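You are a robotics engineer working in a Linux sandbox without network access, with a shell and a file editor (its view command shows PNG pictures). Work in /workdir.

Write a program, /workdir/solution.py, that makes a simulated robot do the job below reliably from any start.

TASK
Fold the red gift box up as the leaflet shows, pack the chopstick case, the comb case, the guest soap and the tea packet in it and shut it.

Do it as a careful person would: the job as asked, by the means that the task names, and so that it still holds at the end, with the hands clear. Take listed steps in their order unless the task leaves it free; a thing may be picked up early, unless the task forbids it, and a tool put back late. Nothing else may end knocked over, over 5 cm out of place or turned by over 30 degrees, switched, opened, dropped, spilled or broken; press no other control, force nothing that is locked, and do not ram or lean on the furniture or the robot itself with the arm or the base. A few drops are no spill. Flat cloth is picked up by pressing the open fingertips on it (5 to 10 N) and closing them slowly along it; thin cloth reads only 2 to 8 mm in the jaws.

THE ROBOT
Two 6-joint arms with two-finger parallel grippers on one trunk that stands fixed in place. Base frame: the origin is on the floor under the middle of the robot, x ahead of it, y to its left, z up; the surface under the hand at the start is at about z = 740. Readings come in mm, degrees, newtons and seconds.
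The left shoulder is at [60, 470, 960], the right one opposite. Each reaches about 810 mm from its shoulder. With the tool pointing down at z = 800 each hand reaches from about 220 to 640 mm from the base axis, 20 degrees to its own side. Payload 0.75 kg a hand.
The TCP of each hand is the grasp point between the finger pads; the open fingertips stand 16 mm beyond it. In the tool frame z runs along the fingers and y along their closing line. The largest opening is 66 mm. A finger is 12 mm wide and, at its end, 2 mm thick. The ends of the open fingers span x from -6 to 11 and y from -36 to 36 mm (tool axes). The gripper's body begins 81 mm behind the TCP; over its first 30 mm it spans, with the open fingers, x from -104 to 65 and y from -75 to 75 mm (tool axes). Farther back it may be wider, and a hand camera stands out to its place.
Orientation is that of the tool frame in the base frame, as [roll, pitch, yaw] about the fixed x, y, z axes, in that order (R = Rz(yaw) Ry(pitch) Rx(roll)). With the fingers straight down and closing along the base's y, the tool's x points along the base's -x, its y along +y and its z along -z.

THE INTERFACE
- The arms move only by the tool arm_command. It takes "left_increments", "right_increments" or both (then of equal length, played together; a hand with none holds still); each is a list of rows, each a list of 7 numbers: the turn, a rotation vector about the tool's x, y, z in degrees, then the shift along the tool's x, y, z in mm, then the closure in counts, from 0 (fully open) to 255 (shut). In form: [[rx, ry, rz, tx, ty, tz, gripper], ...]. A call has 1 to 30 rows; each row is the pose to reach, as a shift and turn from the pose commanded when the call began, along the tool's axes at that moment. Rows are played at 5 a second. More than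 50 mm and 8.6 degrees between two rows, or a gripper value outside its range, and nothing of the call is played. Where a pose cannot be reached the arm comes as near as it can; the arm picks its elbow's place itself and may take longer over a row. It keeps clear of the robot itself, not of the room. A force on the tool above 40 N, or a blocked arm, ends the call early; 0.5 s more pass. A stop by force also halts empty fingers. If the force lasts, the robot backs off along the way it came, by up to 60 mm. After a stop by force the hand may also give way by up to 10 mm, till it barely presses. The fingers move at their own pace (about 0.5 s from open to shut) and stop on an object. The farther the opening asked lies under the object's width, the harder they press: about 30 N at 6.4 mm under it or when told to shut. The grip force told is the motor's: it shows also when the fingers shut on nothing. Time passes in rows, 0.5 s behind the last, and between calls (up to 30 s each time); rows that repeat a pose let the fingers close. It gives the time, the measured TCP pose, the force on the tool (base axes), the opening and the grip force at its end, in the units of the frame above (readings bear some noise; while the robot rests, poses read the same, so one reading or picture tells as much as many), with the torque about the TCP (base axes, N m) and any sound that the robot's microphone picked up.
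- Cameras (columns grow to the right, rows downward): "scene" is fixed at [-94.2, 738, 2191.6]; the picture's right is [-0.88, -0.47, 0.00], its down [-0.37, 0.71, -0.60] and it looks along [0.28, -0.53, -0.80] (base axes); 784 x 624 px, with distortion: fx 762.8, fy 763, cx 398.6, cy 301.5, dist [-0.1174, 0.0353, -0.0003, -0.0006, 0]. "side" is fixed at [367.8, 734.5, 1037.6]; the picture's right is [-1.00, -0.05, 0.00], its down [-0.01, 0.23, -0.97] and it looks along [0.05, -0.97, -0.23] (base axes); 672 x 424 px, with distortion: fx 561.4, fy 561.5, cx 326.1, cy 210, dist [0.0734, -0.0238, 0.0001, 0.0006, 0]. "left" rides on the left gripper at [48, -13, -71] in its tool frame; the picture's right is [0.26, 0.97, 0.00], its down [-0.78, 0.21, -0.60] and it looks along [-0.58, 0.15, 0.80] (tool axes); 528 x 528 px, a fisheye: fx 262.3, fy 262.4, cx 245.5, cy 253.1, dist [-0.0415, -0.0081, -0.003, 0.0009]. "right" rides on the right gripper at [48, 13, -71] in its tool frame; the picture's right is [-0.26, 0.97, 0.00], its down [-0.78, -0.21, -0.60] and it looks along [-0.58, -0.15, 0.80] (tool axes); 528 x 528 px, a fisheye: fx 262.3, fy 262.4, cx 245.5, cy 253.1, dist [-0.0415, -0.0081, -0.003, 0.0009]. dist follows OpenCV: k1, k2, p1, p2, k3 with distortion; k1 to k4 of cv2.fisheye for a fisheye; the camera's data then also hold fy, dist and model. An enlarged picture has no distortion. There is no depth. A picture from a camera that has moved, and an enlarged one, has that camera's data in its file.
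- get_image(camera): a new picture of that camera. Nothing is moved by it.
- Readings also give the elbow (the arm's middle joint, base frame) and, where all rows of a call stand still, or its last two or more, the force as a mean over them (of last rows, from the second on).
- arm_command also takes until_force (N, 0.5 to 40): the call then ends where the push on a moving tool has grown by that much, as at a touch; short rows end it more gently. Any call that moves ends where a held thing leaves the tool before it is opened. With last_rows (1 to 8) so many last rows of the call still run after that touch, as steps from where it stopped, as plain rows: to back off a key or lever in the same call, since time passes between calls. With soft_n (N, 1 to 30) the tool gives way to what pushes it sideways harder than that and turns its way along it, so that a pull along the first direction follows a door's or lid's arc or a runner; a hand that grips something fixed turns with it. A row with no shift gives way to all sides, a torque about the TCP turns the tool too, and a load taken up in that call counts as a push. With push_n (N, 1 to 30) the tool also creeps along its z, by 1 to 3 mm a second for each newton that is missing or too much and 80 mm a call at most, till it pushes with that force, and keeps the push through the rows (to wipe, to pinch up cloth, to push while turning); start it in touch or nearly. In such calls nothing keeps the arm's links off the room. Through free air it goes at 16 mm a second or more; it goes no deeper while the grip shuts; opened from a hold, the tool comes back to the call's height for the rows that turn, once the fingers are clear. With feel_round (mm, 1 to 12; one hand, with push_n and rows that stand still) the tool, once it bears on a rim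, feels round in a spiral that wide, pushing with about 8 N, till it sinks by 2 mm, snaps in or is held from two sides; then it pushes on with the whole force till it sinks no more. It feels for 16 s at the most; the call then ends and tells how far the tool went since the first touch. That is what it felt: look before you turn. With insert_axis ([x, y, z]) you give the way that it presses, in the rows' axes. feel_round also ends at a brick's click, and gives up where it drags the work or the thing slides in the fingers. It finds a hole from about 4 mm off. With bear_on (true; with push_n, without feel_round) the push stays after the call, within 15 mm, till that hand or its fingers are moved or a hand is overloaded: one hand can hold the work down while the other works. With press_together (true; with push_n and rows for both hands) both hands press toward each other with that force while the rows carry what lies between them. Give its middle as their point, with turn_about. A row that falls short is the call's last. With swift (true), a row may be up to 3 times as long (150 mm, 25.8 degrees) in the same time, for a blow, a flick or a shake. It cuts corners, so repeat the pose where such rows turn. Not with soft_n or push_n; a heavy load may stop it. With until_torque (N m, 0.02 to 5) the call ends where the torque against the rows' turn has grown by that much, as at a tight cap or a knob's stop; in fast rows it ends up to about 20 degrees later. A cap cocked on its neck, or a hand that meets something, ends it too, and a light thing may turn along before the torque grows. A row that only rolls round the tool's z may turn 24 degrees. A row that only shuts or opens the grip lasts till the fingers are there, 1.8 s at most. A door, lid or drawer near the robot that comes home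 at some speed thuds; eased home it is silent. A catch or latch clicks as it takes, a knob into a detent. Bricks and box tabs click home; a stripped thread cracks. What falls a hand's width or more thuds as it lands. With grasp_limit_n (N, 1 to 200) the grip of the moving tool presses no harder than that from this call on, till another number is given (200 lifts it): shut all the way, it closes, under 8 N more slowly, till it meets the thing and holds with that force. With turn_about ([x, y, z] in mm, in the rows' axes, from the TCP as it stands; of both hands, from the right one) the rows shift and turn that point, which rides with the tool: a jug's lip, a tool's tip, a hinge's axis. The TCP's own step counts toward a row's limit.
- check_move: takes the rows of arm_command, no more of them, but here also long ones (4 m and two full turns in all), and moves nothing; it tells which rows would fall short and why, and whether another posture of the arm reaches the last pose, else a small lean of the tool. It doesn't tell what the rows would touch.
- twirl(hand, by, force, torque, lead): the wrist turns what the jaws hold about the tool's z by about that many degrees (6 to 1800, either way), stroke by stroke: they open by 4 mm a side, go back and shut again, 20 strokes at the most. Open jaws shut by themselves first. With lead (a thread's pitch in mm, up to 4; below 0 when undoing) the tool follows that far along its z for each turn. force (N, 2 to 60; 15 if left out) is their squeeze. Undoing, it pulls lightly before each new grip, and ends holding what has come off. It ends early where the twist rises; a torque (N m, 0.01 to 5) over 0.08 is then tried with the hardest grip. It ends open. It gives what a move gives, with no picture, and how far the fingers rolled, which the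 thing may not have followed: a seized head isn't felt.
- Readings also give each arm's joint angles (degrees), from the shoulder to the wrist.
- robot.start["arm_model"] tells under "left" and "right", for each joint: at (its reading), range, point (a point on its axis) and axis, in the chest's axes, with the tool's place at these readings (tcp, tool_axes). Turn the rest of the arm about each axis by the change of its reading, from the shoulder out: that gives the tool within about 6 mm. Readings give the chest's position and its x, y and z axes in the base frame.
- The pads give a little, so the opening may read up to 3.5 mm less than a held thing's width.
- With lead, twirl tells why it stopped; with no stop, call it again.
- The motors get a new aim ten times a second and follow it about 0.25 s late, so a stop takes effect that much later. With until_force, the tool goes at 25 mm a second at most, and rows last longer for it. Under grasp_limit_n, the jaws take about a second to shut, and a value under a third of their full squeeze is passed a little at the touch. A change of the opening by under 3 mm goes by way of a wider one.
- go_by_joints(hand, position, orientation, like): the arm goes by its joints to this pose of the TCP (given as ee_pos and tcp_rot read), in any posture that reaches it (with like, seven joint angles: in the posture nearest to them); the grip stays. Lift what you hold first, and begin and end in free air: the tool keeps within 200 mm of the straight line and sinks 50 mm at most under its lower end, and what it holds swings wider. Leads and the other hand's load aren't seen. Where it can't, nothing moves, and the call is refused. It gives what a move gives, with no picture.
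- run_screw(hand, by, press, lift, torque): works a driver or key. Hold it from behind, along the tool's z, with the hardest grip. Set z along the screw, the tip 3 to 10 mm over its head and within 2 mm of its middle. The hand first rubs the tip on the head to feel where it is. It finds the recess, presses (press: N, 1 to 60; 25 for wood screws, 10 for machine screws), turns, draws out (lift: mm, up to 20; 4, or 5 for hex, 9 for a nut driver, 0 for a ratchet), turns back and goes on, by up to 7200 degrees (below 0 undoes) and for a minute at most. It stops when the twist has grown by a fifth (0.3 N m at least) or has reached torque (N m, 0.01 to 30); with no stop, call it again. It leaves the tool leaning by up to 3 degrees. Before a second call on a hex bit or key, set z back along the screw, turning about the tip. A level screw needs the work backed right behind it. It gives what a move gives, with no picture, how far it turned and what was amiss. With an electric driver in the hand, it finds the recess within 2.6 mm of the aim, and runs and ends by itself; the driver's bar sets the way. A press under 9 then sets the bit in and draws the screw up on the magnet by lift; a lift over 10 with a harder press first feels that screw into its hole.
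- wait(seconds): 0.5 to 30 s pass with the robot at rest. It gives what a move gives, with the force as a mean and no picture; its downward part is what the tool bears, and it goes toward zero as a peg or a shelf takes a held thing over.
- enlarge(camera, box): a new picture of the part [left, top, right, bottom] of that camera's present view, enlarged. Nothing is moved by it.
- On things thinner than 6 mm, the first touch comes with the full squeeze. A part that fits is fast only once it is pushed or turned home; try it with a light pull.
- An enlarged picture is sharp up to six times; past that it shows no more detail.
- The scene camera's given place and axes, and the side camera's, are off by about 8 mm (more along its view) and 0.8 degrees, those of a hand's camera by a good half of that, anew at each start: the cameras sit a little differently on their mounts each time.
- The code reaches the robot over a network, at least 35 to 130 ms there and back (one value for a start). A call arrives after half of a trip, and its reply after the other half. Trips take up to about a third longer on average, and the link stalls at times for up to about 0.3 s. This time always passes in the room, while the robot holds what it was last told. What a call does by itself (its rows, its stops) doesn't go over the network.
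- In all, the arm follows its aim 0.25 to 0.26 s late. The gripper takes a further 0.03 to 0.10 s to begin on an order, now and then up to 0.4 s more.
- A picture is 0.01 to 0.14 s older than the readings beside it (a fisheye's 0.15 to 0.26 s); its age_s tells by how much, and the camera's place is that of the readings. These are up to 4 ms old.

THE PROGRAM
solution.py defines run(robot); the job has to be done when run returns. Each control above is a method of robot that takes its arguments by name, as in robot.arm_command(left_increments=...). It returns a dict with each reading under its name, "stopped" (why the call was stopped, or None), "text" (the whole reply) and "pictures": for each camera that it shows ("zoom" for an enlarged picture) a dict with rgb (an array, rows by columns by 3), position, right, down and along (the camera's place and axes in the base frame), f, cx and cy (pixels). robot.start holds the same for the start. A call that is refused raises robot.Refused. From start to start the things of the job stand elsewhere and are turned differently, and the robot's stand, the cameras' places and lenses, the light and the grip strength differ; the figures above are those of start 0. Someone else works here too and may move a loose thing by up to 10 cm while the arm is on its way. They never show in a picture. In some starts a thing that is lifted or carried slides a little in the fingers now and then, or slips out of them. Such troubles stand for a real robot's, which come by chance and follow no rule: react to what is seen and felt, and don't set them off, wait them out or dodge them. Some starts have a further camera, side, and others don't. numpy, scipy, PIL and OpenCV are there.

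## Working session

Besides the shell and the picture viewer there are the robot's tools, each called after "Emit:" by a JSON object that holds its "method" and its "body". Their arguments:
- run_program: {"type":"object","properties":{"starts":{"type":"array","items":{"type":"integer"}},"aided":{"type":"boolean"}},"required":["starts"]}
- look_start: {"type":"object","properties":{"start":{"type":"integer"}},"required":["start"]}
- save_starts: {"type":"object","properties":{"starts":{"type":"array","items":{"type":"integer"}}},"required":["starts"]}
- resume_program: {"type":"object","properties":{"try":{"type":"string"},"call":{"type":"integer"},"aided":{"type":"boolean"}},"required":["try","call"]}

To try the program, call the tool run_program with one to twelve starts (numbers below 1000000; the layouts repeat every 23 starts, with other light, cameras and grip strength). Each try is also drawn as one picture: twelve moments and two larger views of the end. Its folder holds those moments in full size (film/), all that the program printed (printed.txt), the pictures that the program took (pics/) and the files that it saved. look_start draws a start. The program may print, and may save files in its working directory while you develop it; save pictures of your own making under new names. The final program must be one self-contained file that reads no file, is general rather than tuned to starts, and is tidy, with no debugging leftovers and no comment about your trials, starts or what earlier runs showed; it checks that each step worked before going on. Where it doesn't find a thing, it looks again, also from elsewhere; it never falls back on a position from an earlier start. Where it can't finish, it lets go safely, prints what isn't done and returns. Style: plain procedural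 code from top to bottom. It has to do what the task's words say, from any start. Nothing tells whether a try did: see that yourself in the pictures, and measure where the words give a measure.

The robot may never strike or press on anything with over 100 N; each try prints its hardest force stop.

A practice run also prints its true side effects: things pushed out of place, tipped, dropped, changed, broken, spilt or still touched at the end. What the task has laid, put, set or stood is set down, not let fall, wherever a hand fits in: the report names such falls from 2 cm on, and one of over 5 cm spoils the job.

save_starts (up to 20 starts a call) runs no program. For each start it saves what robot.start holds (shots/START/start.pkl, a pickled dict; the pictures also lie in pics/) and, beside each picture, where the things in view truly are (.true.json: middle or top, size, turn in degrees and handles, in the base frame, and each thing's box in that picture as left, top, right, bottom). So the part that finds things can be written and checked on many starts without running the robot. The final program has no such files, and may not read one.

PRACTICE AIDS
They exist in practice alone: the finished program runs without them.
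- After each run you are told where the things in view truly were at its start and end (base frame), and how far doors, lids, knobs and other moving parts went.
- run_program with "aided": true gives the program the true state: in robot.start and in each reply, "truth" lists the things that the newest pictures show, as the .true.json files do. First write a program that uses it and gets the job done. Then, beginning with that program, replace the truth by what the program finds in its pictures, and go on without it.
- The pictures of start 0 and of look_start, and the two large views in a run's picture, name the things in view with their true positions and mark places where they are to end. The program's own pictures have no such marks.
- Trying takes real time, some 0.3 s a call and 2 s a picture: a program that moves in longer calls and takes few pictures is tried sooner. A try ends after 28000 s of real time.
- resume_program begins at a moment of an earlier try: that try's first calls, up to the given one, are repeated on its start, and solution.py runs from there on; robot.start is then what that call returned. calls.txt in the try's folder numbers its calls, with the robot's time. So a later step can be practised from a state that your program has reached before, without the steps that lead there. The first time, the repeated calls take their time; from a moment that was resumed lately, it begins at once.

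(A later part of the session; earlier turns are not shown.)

```bash
cd /workdir; ls; ls dev src runs | head -150
```

```text
build.py
dev
dry.py
pics
runs
sheet.py
shots
solution.py
src
start0
dev:
b1.py
b2.py
b3.py
base0.py
best.py
box.py
cam.py
devtools.py
e1.py
e2.py
e3.py
fit_008_start5.pkl
fit_008_start9.pkl
geo.py
kin.py
lib.py
m.py
mv.py
t1.py
t2.py
t3.py
t4.py
t5.py
t6.py
t7.py
x1.py
x1_grasp_pitch.py
x2.py
x3.py
x4.py
x4_fork.py
x5.py

runs:
003_start0
004_start0
005_start0
006_start6
007_start15
008_start5
008_start9
009_start9
010_start11
011_start11
012_start11
013_start11
014_start11
015_start11
016_start11
017_start11
018_start11
019_start11
020_start11
021_start11
022_start11
023_start9
024_start9
025_start9
026_start9
027_start9
028_start9
029_start9
030_start9
031_start9
032_start9
033_start9
034_start9
035_start9
036_start9
037_start9
038_start9
039_start9
040_start9
041_start9

src:
a_kin.py
b_arm.py
c_model.py
d_cam.py
e_calib.py
g_hold.py
```

```bash
cd /workdir; cat src/a_kin.py src/b_arm.py src/c_model.py
```

```text
import numpy as np
import cv2
from scipy.ndimage import map_coordinates
from scipy.optimize import least_squares
from scipy.spatial.transform import Rotation

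# ---------------------------------------------------------------- geometry

X, Y, Z = np.eye(3)
TABLE = 740.0
SIDE = {'left': 1, 'right': -1}
OTHER = {'left': 'right', 'right': 'left'}
TIP = np.array([3.1, 0.0, 16.0])
FLANGE = np.array([[0, 0, 1], [0, 1, 0], [-1, 0, 0.0]])
LINKS = np.array([[0, 0, 0], [59.55, 0, 300], [200, 0, 0], [100, 0, 0], [104.7, 0, 0], [95, 0, 0]])
LIMITS = np.array([[-175, 175], [-104, 70], [2, 178], [-175, 175], [-105, 126], [-175, 175.0]])


class Failed(Exception):
    """A step that could not be done."""


def vec(*values):
    return np.array(values, float)


def unit(v):
    return v / (np.linalg.norm(v) + 1e-12)


def rot(axis, degrees):
    a = np.radians(degrees)
    x, y, z = axis
    k = np.array([[0, -z, y], [z, 0, -x], [-y, x, 0.0]])
    return np.eye(3) + np.sin(a) * k + (1 - np.cos(a)) * k @ k


def turn(rotvec):
    return rot(unit(np.asarray(rotvec, float)), np.linalg.norm(rotvec))


def turn_vector(R):
    return Rotation.from_matrix(R).as_rotvec(degrees=True)


def tool(azimuth, tilt, spin):
    """Fingers down, spun about the vertical, then the wrist leaned by tilt toward the azimuth."""
    a = np.radians(azimuth)
    return rot((-np.sin(a), np.cos(a), 0), tilt) @ rot(Z, spin) @ np.diag([-1.0, 1, -1])


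def drop(R):
    """How far the lowest corner of the shut fingertips lies under their middle."""
    return 5 * abs(R[2, 0]) + 1.5 * abs(R[2, 1])


def chain(hand, q):
    """TCP place and axes, joint places and joint axes for joint angles q."""
    p, R, points, axes = vec(60, 470 * SIDE[hand], 960), np.eye(3), [], []
    for axis, angle, link in zip((Z, Y, Y, X, Y, X), q - vec(0, 0, 90, 0, 0, 0), LINKS):
        points.append(p)
        axes.append(R @ axis)
        R = R @ rot(axis, angle)
        p = p + R @ link
    return p, R @ FLANGE, np.array(points), np.array(axes)


def solve_joints(hand, p, R, near):
    """Joint angles that put the TCP at p with axes R, or None when out of reach."""
    w = p - 199.7 * R[:, 2] - vec(60, 470 * SIDE[hand], 960)
    upper, d = np.hypot(59.55, 300), np.linalg.norm(w)
    if d > upper + 299:
        return None
    bend = np.degrees(np.arctan2(300, 59.55))
    waist = np.degrees(np.arctan2(w[1], w[0]))
    shoulder = bend - np.degrees(np.arctan2(w[2], np.hypot(w[0], w[1]))
                                 + np.arccos((upper ** 2 + d * d - 9e4) / (2 * upper * d)))
    elbow = 270 - bend - np.degrees(np.arccos((upper ** 2 + 9e4 - d * d) / (600 * upper)))
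    M = (rot(Z, waist) @ rot(Y, shoulder + elbow - 90)).T @ R @ FLANGE.T
    a, b, c = np.degrees([np.arctan2(M[1, 0], -M[2, 0]), np.arccos(np.clip(M[0, 0], -1, 1)),
                          np.arctan2(M[0, 1], M[0, 2])])
    options = [vec(waist, shoulder, elbow, a, b, c),
               vec(waist, shoulder, elbow, a % 360 - 180, -b, c % 360 - 180)]
    return min(options, key=lambda q: np.abs(q - near)[3:5].sum())


def gravity_torque(hand, q):
    p, R, points, axes = chain(hand, q)
    masses = ((1, points[1] + 0.69 * (points[2] - points[1]), 0.79),
              (2, points[2] + 0.52 * (points[3] - points[2]), 0.32),
              (3, (points[3] + points[4]) / 2, 0.41), (5, p + R @ vec(-12, 0, -108), 0.81))
    torque = np.zeros(6)
    for last, centre, mass in masses:
        arm = (centre - points[:last + 1]) / 1000
        torque[:last + 1] += 9.81 * mass * (axes[:last + 1, 1] * arm[:, 0] - axes[:last + 1, 0] * arm[:, 1])
    return torque


# ---------------------------------------------------------------- moving the arms

STATE = {}
ARM = {}
OPEN, SHUT = 0, 255
GIVE = vec(0.15, 0.16, 0.13, 0.6, 0.35, 1.0)


def begin(robot):
    STATE.update(robot=robot, reply=robot.start)
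    for hand in SIDE:
        ARM[hand] = dict(offset=np.zeros(6), shift=np.zeros(3), mount=np.zeros(6), grip=OPEN,
                         band=vec(0.15, 0.82, 0.45, 0.27, 0.28, 0.3), sag=vec(0, 0.16, 0.11, 0.3, 0.3, 0),
                         heading=np.zeros(6), push=np.zeros(3), rests=[])
        ARM[hand]['aim'] = ARM[hand]['sent'] = read_joints(hand)


def read_joints(hand):
    reply, s = STATE['reply'], -SIDE[hand]
    coarse = np.array(reply[hand + '_joint angles'], float)[[0, 1, 3, 4, 5, 6]] * vec(s, 1, 1, s, 1, s)
    R = Rotation.from_euler('xyz', reply[hand + '_tcp_rot'], degrees=True).as_matrix()
    fine = solve_joints(hand, np.array(reply[hand + '_ee_pos'], float), R, coarse)
    return coarse if fine is None else np.clip(fine, coarse - 0.06, coarse + 0.06)


def tip_at(hand, q):
    """True place and axes of the fingertips for the joint readings q."""
    p, R = chain(hand, q + ARM[hand]['offset'])[:2]
    return p + R @ TIP + ARM[hand]['shift'], R


def tip(hand):
    return tip_at(hand, read_joints(hand))


def aim(hand):
    return tip_at(hand, ARM[hand]['aim'])


def joints_for(hand, p, R, near=None):
    """Joint readings at which the fingertips truly have that pose; None if there are none."""
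    arm = ARM[hand]
    near = vec(0, 0, 90, 0, 60, 0) if near is None else near + arm['offset']
    q = solve_joints(hand, p - R @ TIP - arm['shift'], R, near)
    if q is None:
        return None
    q = q - arm['offset']
    return q if np.all((q > LIMITS[:, 0] + 2) & (q < LIMITS[:, 1] - 1.5)) else None


def jump(hand, p, R):
    """Go by the joints, which also makes the commanded pose known."""
    q = solve_joints(hand, p, R, vec(0, 0, 90, 0, 60, 0))
    angles = Rotation.from_matrix(R).as_euler('xyz', degrees=True)
    STATE['reply'] = STATE['robot'].go_by_joints(hand=hand, position=p.tolist(), orientation=angles.tolist())
    ARM[hand].update(sent=q, aim=read_joints(hand), heading=np.zeros(6))


def plan(hand, poses, speed, count=None):
    """Joint rows along straight pieces through the poses (place, axes), at speed mm/s."""
    q = ARM[hand]['aim']
    p, R = tip_at(hand, q)
    knots, times = [(p, R)], [0.0]
    for p1, R1 in poses:
        R1 = R if R1 is None else R1
        seconds = max(np.linalg.norm(p1 - p) / min(speed, 150),
                      np.linalg.norm(turn_vector(R1 @ R.T)) / min(30, 0.6 * speed))
        p, R = np.asarray(p1, float), R1
        knots.append((p, R))
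        times.append(times[-1] + seconds + 1e-6)
    rows = []
    for t in np.linspace(0, times[-1], (count or int(np.ceil(times[-1] * 5))) + 1)[1:]:
        k = min(np.searchsorted(times, t) - 1, len(times) - 2)
        (p0, R0), (p1, R1) = knots[k], knots[k + 1]
        s = (t - times[k]) / (times[k + 1] - times[k])
        q = joints_for(hand, p0 + s * (p1 - p0), turn(s * turn_vector(R1 @ R0.T)) @ R0, q)
        if q is None:
            raise Failed('the %s hand cannot reach %s' % (hand, np.round(p1)))
        rows.append(q)
    return rows


def split_long_rows(commands):
    result = {hand: [] for hand in commands}
    last = {hand: ARM[hand]['sent'] for hand in commands}
    for row in zip(*commands.values()):
        pieces = 1
        for hand, q in zip(commands, row):
            (p0, R0), (p1, R1) = chain(hand, last[hand])[:2], chain(hand, q)[:2]
            size = max(np.linalg.norm(p1 - p0) / 46, np.linalg.norm(turn_vector(R1 @ R0.T)) / 8)
            pieces = max(pieces, int(np.ceil(size)))
        for hand, q in zip(commands, row):
            result[hand].extend(np.linspace(last[hand], q, pieces + 1)[1:])
            last[hand] = q
    return result


def play(rows, grips=None, pushes=None, **options):
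    """Play joint rows {hand: rows}, each joint led by its friction and held up against its sag."""
    count = max(len(r) for r in rows.values())
    commands = {}
    for hand, qs in rows.items():
        arm, commands[hand] = ARM[hand], []
        arm['grip'] = (grips or {}).get(hand, arm['grip'])
        forces = np.linspace(arm['push'], (pushes or {}).get(hand, arm['push']), count + 1)[1:]
        for q, arm['push'] in zip(list(qs) + [qs[-1]] * (count - len(qs)), forces):
            p, R, points, axes = chain(hand, q)
            load = np.cross(axes, p + R @ TIP - points) @ arm['push'] / 1000
            arm['heading'] = np.clip(arm['heading'] + (q - arm['aim']) / 0.04, -1, 1)
            arm['aim'] = q
            commands[hand].append(q + arm['heading'] * arm['band'] - arm['sag'] * gravity_torque(hand, q) + GIVE * load)
    commands = split_long_rows(commands)
    for first in range(0, len(commands[hand]), 30):
        increments = {}
        for hand in rows:
            p0, R0 = chain(hand, ARM[hand]['sent'])[:2]
            increments[hand + '_increments'] = [
                [*turn_vector(R0.T @ R).tolist(), *(R0.T @ (p - p0)).tolist(), int(ARM[hand]['grip'])]
                for p, R in (chain(hand, q)[:2] for q in commands[hand][first:first + 30])]
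            ARM[hand]['sent'] = commands[hand][first:first + 30][-1]
        STATE['reply'] = STATE['robot'].arm_command(**increments, **options)
        if STATE['reply']['stopped'] or 'out of reach' in STATE['reply']['text']:
            raise Failed('the arm was stopped: %s' % (STATE['reply']['stopped'] or 'out of reach'))


def move(hand, poses, speed=120, grip=None, push=None):
    play({hand: plan(hand, poses, speed)}, None if grip is None else {hand: grip},
         None if push is None else {hand: push})


def swing(hand, poses, grip=None):
    """Go through the poses with all joints turning evenly, which suits large turns of the wrist in free air."""
    rows = [ARM[hand]['aim']]
    for p, R in poses:
        q = joints_for(hand, p, R)
        if q is None:
            raise Failed('the %s hand cannot reach %s' % (hand, np.round(p)))
        count = max(np.abs(q - rows[-1]).max() / 7.5, np.linalg.norm(p - tip_at(hand, rows[-1])[0]) / 30)
        rows.extend(np.linspace(rows[-1], q, int(count) + 2)[1:])
    play({hand: rows[1:]}, None if grip is None else {hand: grip})


def move_both(paths, speed=120, grips=None):
    play({hand: plan(hand, poses, speed) for hand, poses in paths.items()}, grips)


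def move_together(paths, speed):
    """Both hands set out and arrive at the same time."""
    count = max(len(plan(hand, poses, speed)) for hand, poses in paths.items())
    play({hand: plan(hand, poses, speed, count) for hand, poses in paths.items()})


def set_grip(hand, grip, **options):
    play({hand: [ARM[hand]['aim']] * 2}, {hand: grip}, **options)


def note_rest(hand):
    """Learn the joints' friction and sag from where the arm has come to rest in free air."""
    arm, q = ARM[hand], read_joints(hand)
    arm['rests'].append((arm['sent'] - q, arm['heading'].copy(), gravity_torque(hand, q)))
    lag, heading, torque = (np.array(v) for v in zip(*arm['rests']))
    for j in (0, 1, 2, 4):
        A = np.vstack([np.stack([heading[:, j], -torque[:, j]], 1), [[0.7, 0], [0, 2.0]]])
        b = np.r_[lag[:, j], 0.7 * arm['band'][j], 2.0 * arm['sag'][j]]
        arm['band'][j], arm['sag'][j] = np.linalg.lstsq(A, b, rcond=None)[0]


def rest(seconds=0.5):
    STATE['reply'] = STATE['robot'].wait(seconds=seconds)


# ---------------------------------------------------------------- the box's shape
# Box axes: u from the front wall toward the lid, v to the left, w up; mm on the flat blank.

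CARD = 1.5


def mirrored(half):
    return half + [(u, -v) for u, v in half[::-1]]


def make_panels():
    """name: (parent, a point on the crease, the crease's axis, outline)"""
    ear = [(58, 98.5), (58, 145.8), (62.3, 150), (95.1, 150), (109.1, 125), (111.1, 98.5)]
    wing = [(114.9, 92.7), (116.4, 100.7), (119.7, 108), (126.2, 116.5), (134.7, 124.5), (146.7, 132),
            (161.2, 141.1), (200.3, 141.1), (217.8, 92.7)]
    panels = {
        'base': (None, (0, 0), X, mirrored([(-56, 100.5), (56, 100.5)])),
        'front': ('base', (-56, 0), Y,
                  mirrored([(-102, 0.01), (-103.5, 5.5), (-107, 9.5), (-112.6, 11), (-112.6, 98.5), (-56, 98.5)])),
        'back': ('base', (56, 0), -Y, mirrored([(56, 98.5), (113, 98.5)])),
        'lid': ('back', (113, 0), -Y, mirrored([(113, 92.7), (222, 92.7)])),
        'tuck': ('lid', (222, 0), -Y,
                 mirrored([(222, 88.1), (251.5, 88.1), (260, 86.4), (267, 81.7), (271.8, 74.5), (273.5, 66.1)]))}
    for side, s in SIDE.items():
        for name, parent, crease, outline in (
                ('front ear', 'front', 98.5, [(-u, v) for u, v in ear]),
                ('back ear', 'back', 98.5, ear),
                ('wing', 'lid', 92.7, wing),
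                ('outer', 'base', 100.5, [(-56.5, 100.5), (-56.5, 157.7), (56.5, 157.7), (56.5, 100.5)]),
                ('top', side + ' outer', 157.7, [(-53.6, 157.7), (-53.4, 162.5), (53.4, 162.5), (53.6, 157.7)]),
                ('inner', side + ' top', 162.5, [(-53.4, 162.5), (-50.6, 217.8), (50.6, 217.8), (53.4, 162.5)])):
            panels[side + ' ' + name] = (parent, (0, crease * s), X * s, [(u, v * s) for u, v in outline])
    return panels


def sample_rim(outline, step=4.0):
    """Points along an outline with their outward directions, and the ring of points between them."""
    a = np.array(outline, float)
    b = np.roll(a, -1, 0)
    sense = np.sign((a[:, 0] * b[:, 1] - a[:, 1] * b[:, 0]).sum())
    points, normals, ring = [], [], []
    for p, q in zip(a, b):
        n, d = max(1, round(np.linalg.norm(q - p) / step)), unit(q - p)
        for k in range(n):
            points.append([*(p + (q - p) * (k + 0.5) / n), 0])
            ring.append([*(p + (q - p) * k / n), 0])
            normals.append([sense * d[1], -sense * d[0], 0])
    return np.array(points), np.array(normals), np.array(ring)


def flat_outline():
    """The points of the panels' rims that border the table while the blank lies flat."""
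    points, normals = [], []
    for name, (p, d, _) in RIMS.items():
        free = np.ones(len(p), bool)
        for panel in PANELS.values():
            outline = np.array(panel[3], np.float32)
            free &= np.array([cv2.pointPolygonTest(outline, (u, v), True) < -1 for u, v, _ in p + 3.3 * d])
        if name.endswith('inner'):
            free &= ~((np.abs(np.abs(p[:, 0]) - 30) < 13) & (np.abs(p[:, 1]) > 216))
        points.append(p[free])
        normals.append(d[free])
    return np.vstack(points), np.vstack(normals)


PANELS = make_panels()
RIMS = {name: sample_rim(panel[3]) for name, panel in PANELS.items()}
FLAT_POINTS, FLAT_NORMALS = flat_outline()
BOX = {'x': 0.0, 'y': 0.0, 'yaw': 0.0}


def frames(box):
    """For each panel the turn and shift that carry its flat coordinates into the room."""
    result = {'base': (rot(Z, box['yaw']), vec(box['x'], box['y'], TABLE + CARD / 2))}
    for name, (parent, point, axis, _) in PANELS.items():
        if parent:
            (R, t), Q, p = result[parent], rot(axis, box.get(name, 0)), vec(*point, 0)
            result[name] = (R @ Q, t + R @ (p - Q @ p))
    return result


def at(u, v, w):
    """The room's point at box coordinates u, v and height w over the table."""
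    return vec(BOX['x'], BOX['y'], TABLE) + rot(Z, BOX['yaw']) @ vec(u, v, w)


def in_box(p):
    return rot(Z, -BOX['yaw']) @ (p - vec(BOX['x'], BOX['y'], TABLE))


def lean(azimuth, tilt, spin):
    """tool(), with the directions counted from the box's u."""
    return tool(azimuth + BOX['yaw'], tilt, spin + BOX['yaw'])
```

```bash
cd /workdir; cat src/d_cam.py src/e_calib.py src/g_hold.py
```

```text
# ---------------------------------------------------------------- cameras

def camera_pose(picture):
    u, _, vt = np.linalg.svd(np.stack([picture['right'], picture['down'], picture['along']], 1))
    return u @ vt, np.array(picture['position'], float)


def project(picture, points, pose=None):
    R, t = pose or picture['pose']
    c = (np.asarray(points, float) - t) @ R
    x, y, z = c[..., 0], c[..., 1], c[..., 2]
    k = picture.get('dist')
    if picture.get('model') == 'fisheye':
        r = np.hypot(x, y) + 1e-9
        angle = np.arctan2(r, z)
        a2 = np.minimum(angle, 1.5) ** 2
        s = angle * (1 + a2 * (k[0] + a2 * (k[1] + a2 * (k[2] + a2 * k[3])))) / r
        a, b = x * s, y * s
    else:
        a, b = x / np.maximum(z, 1e-3), y / np.maximum(z, 1e-3)
        if picture.get('model') == 'radial':
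            r2 = np.minimum(a * a + b * b, 1.5)
            s = 1 + r2 * (k[0] + r2 * (k[1] + r2 * k[4]))
            a, b = (a * s + 2 * k[2] * a * b + k[3] * (r2 + 2 * a * a),
                    b * s + k[2] * (r2 + 2 * b * b) + 2 * k[3] * a * b)
    return np.stack([picture['f'] * a + picture['cx'], picture.get('fy', picture['f']) * b + picture['cy']], -1)


def hand_camera(hand, q):
    """True pose of a hand's camera at the joint readings q."""
    s, mount = SIDE[hand], ARM[hand]['mount']
    p, R = tip_at(hand, q)
    axes = np.array([[0.2559 * s, -0.7757, -0.5769], [0.9667, 0.2054 * s, 0.1525 * s], [0, -0.5968, 0.8024]])
    return R @ turn(mount[3:]) @ axes, p + R @ (vec(48, -13 * s, -70.5) + mount[:3] - TIP)


def take(camera):
    picture = STATE['robot'].get_image(camera=camera)['pictures'][camera]
    picture['camera'] = camera
    if camera in SIDE:
        picture['joints'] = read_joints(camera)
        picture['pose'] = hand_camera(camera, picture['joints'])
    else:
        picture['pose'] = STATE.get(camera) or camera_pose(picture)
    return picture


def card_maps(picture):
    """How red each pixel is, and its green value, in which card and table differ most."""
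    if 'red' not in picture:
        f = cv2.GaussianBlur(picture['rgb'].astype(np.float32), (0, 0), 0.6) + 2
        picture['red'], picture['green'] = (f[..., 0] - np.maximum(f[..., 1], f[..., 2])) / f[..., 0], f[..., 1]
    return picture['red'], picture['green']


def find_edges(picture, pixels, normals, reach):
    """Offset along each normal to the nearest step from card to something bright, and whether there is one."""
    red, green = card_maps(picture)
    s = np.arange(-reach - 3, reach + 3.01, 0.5)
    c = pixels[:, None, :] + s[None, :, None] * normals[:, None, :]
    r, g = (map_coordinates(m, [c[..., 1], c[..., 0]], order=1) for m in (red, green))
    middle, g0, g1 = (g[:, :-12] + g[:, 12:]) / 2, g[:, 6:-6], g[:, 7:-5]
    step = (r[:, :-12] > 0.42) & (r[:, 12:] < 0.25) & (g[:, 12:] > 1.6 * g[:, :-12]) & (g0 <= middle) & (g1 > middle)
    offsets = s[6:-6] + 0.5 * (middle - g0) / np.maximum(g1 - g0, 1e-3)
    best = np.arange(len(pixels)), np.argmin(np.where(step, np.abs(offsets), 1e9), 1)
    return offsets[best], step[best]


def edge_normals(picture, points, along, outward, pose):
    pixels = project(picture, points, pose)
    t = project(picture, points + along, pose) - pixels
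    n = np.stack([t[:, 1], -t[:, 0]], 1) / (np.linalg.norm(t, axis=1)[:, None] + 1e-9)
    return pixels, n * np.sign(((project(picture, points + outward, pose) - pixels) * n).sum(1))[:, None]


def fit_camera(picture, reaches=(40, 30, 20, 14, 10, 6, 4, 3, 3)):
    """The camera's true pose from the flat blank's outline, with its weight matrix; None if too little shows."""
    (R0, t0), (B, b) = picture['pose'], frames(BOX)['base']
    points, outward = FLAT_POINTS @ B.T + b, FLAT_NORMALS @ B.T
    points = points + np.where(((t0 - points) * outward).sum(1) > 0, -CARD / 2, CARD / 2)[:, None] * Z
    x, prior = np.zeros(6), vec(10, 10, 10, 4, 4, 4) ** -2

    def pose(x):
        return turn(x[3:]) @ R0, t0 + x[:3]

    for reach in reaches:
        pixels, normals = edge_normals(picture, points, np.cross(Z, outward), outward, pose(x))
        d, ok = find_edges(picture, pixels, normals, reach)
        if ok.sum() < 30:
            return None
        J = np.stack([((project(picture, points[ok], pose(x + 0.01 * e)) - pixels[ok]) * normals[ok]).sum(1) * 100
                      for e in np.eye(6)], 1)
        d, dx = d[ok], np.zeros(6)
        for _ in range(5):
            w = 1 / (1 + ((d - J @ dx) / (0.15 * reach)) ** 2) / (0.15 * reach + 0.3) ** 2
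            weight = J.T @ (J * w[:, None]) + np.diag(prior)
            dx = np.linalg.solve(weight, J.T @ (w * d) - prior * x)
        x = x + dx
    close = np.abs(d - J @ dx) < 1
    return (pose(x), weight) if close.sum() > 60 and close.mean() > 0.8 else None


def fit_arm(hand, views, touches=()):
    """Joint offsets, shift and camera mount that explain the camera poses seen at the given joint readings."""
    arm = ARM[hand]
    spread = vec(0.7, 0.7, 0.7, 4, 4, 4, 7, 7, 1.5, 4, 4, 4, 0.5, 0.5, 0.5)
    roots = [np.linalg.cholesky(np.linalg.inv(np.linalg.inv(w) + np.diag(vec(.3, .3, .3, .07, .07, .07) ** 2))).T
             for _, _, w in views]

    def errors(x):
        arm.update(offset=x[:6], shift=x[6:9], mount=x[9:])
        result = []
        for (q, (R, t), _), root in zip(views, roots):
            Rm, tm = hand_camera(hand, q)
            result.extend(root @ np.r_[tm - t, turn_vector(Rm @ R.T)])
        for q in touches:
            p, R = tip_at(hand, q)
            result.append((p[2] - drop(R) - TABLE - CARD) / 0.1)
        return np.r_[result, x / spread]

    fit = least_squares(errors, np.r_[arm['offset'], arm['shift'], arm['mount']], loss='soft_l1', f_scale=2)
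    return np.sqrt(np.mean(errors(fit.x)[:6 * len(views)] ** 2))


# ---------------------------------------------------------------- getting ready

def park_pose(hand):
    return vec(250, 400 * SIDE[hand], 985), tool(0, 0, 0)


def park(hand):
    p, R = aim(hand)
    move(hand, [(vec(p[0], p[1], max(p[2], 930)), R), park_pose(hand)], 220)


def calibrate(hand):
    """Look at the flat blank from many postures and learn where the hand truly is."""
    s, views = SIDE[hand], []
    for x, y, z, azimuth, tilt, spin in (
            (330, 30, 900, 130, 25, -30), (400, 0, 860, 170, 35, -10), (330, -10, 830, 110, 35, 20),
            (300, 40, 850, 80, 25, 50), (370, 60, 880, 110, 5, 0), (390, 20, 830, 120, 25, -60),
            (310, 0, 870, 140, 35, -100), (290, -20, 840, 100, 30, -60)):
        p = vec(x + 0.5 * (BOX['x'] - 350), s * y + 0.6 * BOX['y'], z)
        R = tool(s * azimuth, tilt, s * spin)
        while joints_for(hand, p, R) is None or joints_for(hand, p, R)[2] < 25:
            p = p + 10 * unit(vec(60, 470 * s, z) - p)
        move(hand, [(p, R)], 200)
        rest()
        note_rest(hand)
        picture = take(hand)
        found = fit_camera(picture)
        if found:
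            views.append((picture['joints'], *found))
            error = fit_arm(hand, views)
    if len(views) < 5 or error > 3:
        raise Failed('the %s hand could not take its bearings from the blank' % hand)
    ARM[hand]['views'] = views
    return len(views), error


def touch_blank(hand):
    s, views = SIDE[hand], ARM[hand]['views']
    R = tool(s * 110, 35 if hand == 'left' else 15, 0)
    move(hand, [(at(0, 70 * s, 30), R)], 150, SHUT)
    move(hand, [(at(0, 70 * s, -4), R)], 30)
    error = fit_arm(hand, views, [read_joints(hand)])
    move(hand, [(at(0, 70 * s, 60), R)])
    return len(views), error


# ---------------------------------------------------------------- holding, sliding and lifting the card

def way(u, v, w=0):
    """The room's direction for a direction in box axes."""
    return rot(Z, BOX['yaw']) @ vec(u, v, w)


def press(spots, force, grip=SHUT):
    """Set the fingertips on the card, {hand: (u, v, axes)}, and press with that force."""
    move_both({hand: [(at(u, v, 25), R)] for hand, (u, v, R) in spots.items()}, 150, dict.fromkeys(spots, grip))
    move_both({hand: [(at(u, v, CARD + drop(R) - 0.5), R)] for hand, (u, v, R) in spots.items()}, 40)
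    play({hand: [ARM[hand]['aim']] * 3 for hand in spots}, None, dict.fromkeys(spots, -force * Z))


def slide_box(x, y, yaw):
    """Draw the card over the table under both hands' fingertips."""
    press({'left': (10, 130, tool(110, 10, -20)), 'right': (30, -130, tool(-110, 0, 20))}, 5)
    spots = {hand: in_box(tip(hand)[0]) * vec(1, 1, 0) for hand in SIDE}
    start, goal = vec(BOX['x'], BOX['y'], BOX['yaw']), vec(x, y, yaw)
    paths = {hand: [vec(*pose[:2], aim(hand)[0][2]) + rot(Z, pose[2]) @ spots[hand]
                    for pose in np.linspace(start, goal, 5)[1:]] for hand in SIDE}
    drags = {}
    for hand in SIDE:
        ahead = unit(paths[hand][-1] - aim(hand)[0])
        force = 11 - 5 * ahead @ unit(aim(hand)[0] - vec(60, 470 * SIDE[hand], TABLE))
        drags[hand] = force * (0.5 * ahead - Z)
    play({hand: [ARM[hand]['aim']] for hand in SIDE}, None, drags)
    move_together({hand: [(p, None) for p in paths[hand]] for hand in SIDE}, 40)
    move_together({hand: [(aim(hand)[0] + (paths[hand][-1] - tip(hand)[0]) * vec(1, 1, 0), None)] for hand in SIDE}, 25)
    left, right = tip('left')[0], tip('right')[0]
    line, was = left - right, spots['left'] - spots['right']
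    yaw = np.degrees(np.arctan2(was[0], was[1]) - np.arctan2(line[0], line[1]))
    centre = (left + right - rot(Z, yaw) @ (spots['left'] + spots['right'])) / 2
    BOX.update(x=centre[0], y=centre[1], yaw=yaw)
    let_go('left', 'right')


def let_go(*hands, height=40):
    """Take the push off without drawing the card along, and lift the hands."""
    for hand in hands:
        ARM[hand]['aim'] = read_joints(hand)
    play({hand: plan(hand, [(tip(hand)[0] + 2 * Z, None)], 10, 2) for hand in hands}, None, dict.fromkeys(hands, np.zeros(3)))
    move_both({hand: [(aim(hand)[0] + height * Z, None)] for hand in hands})
```

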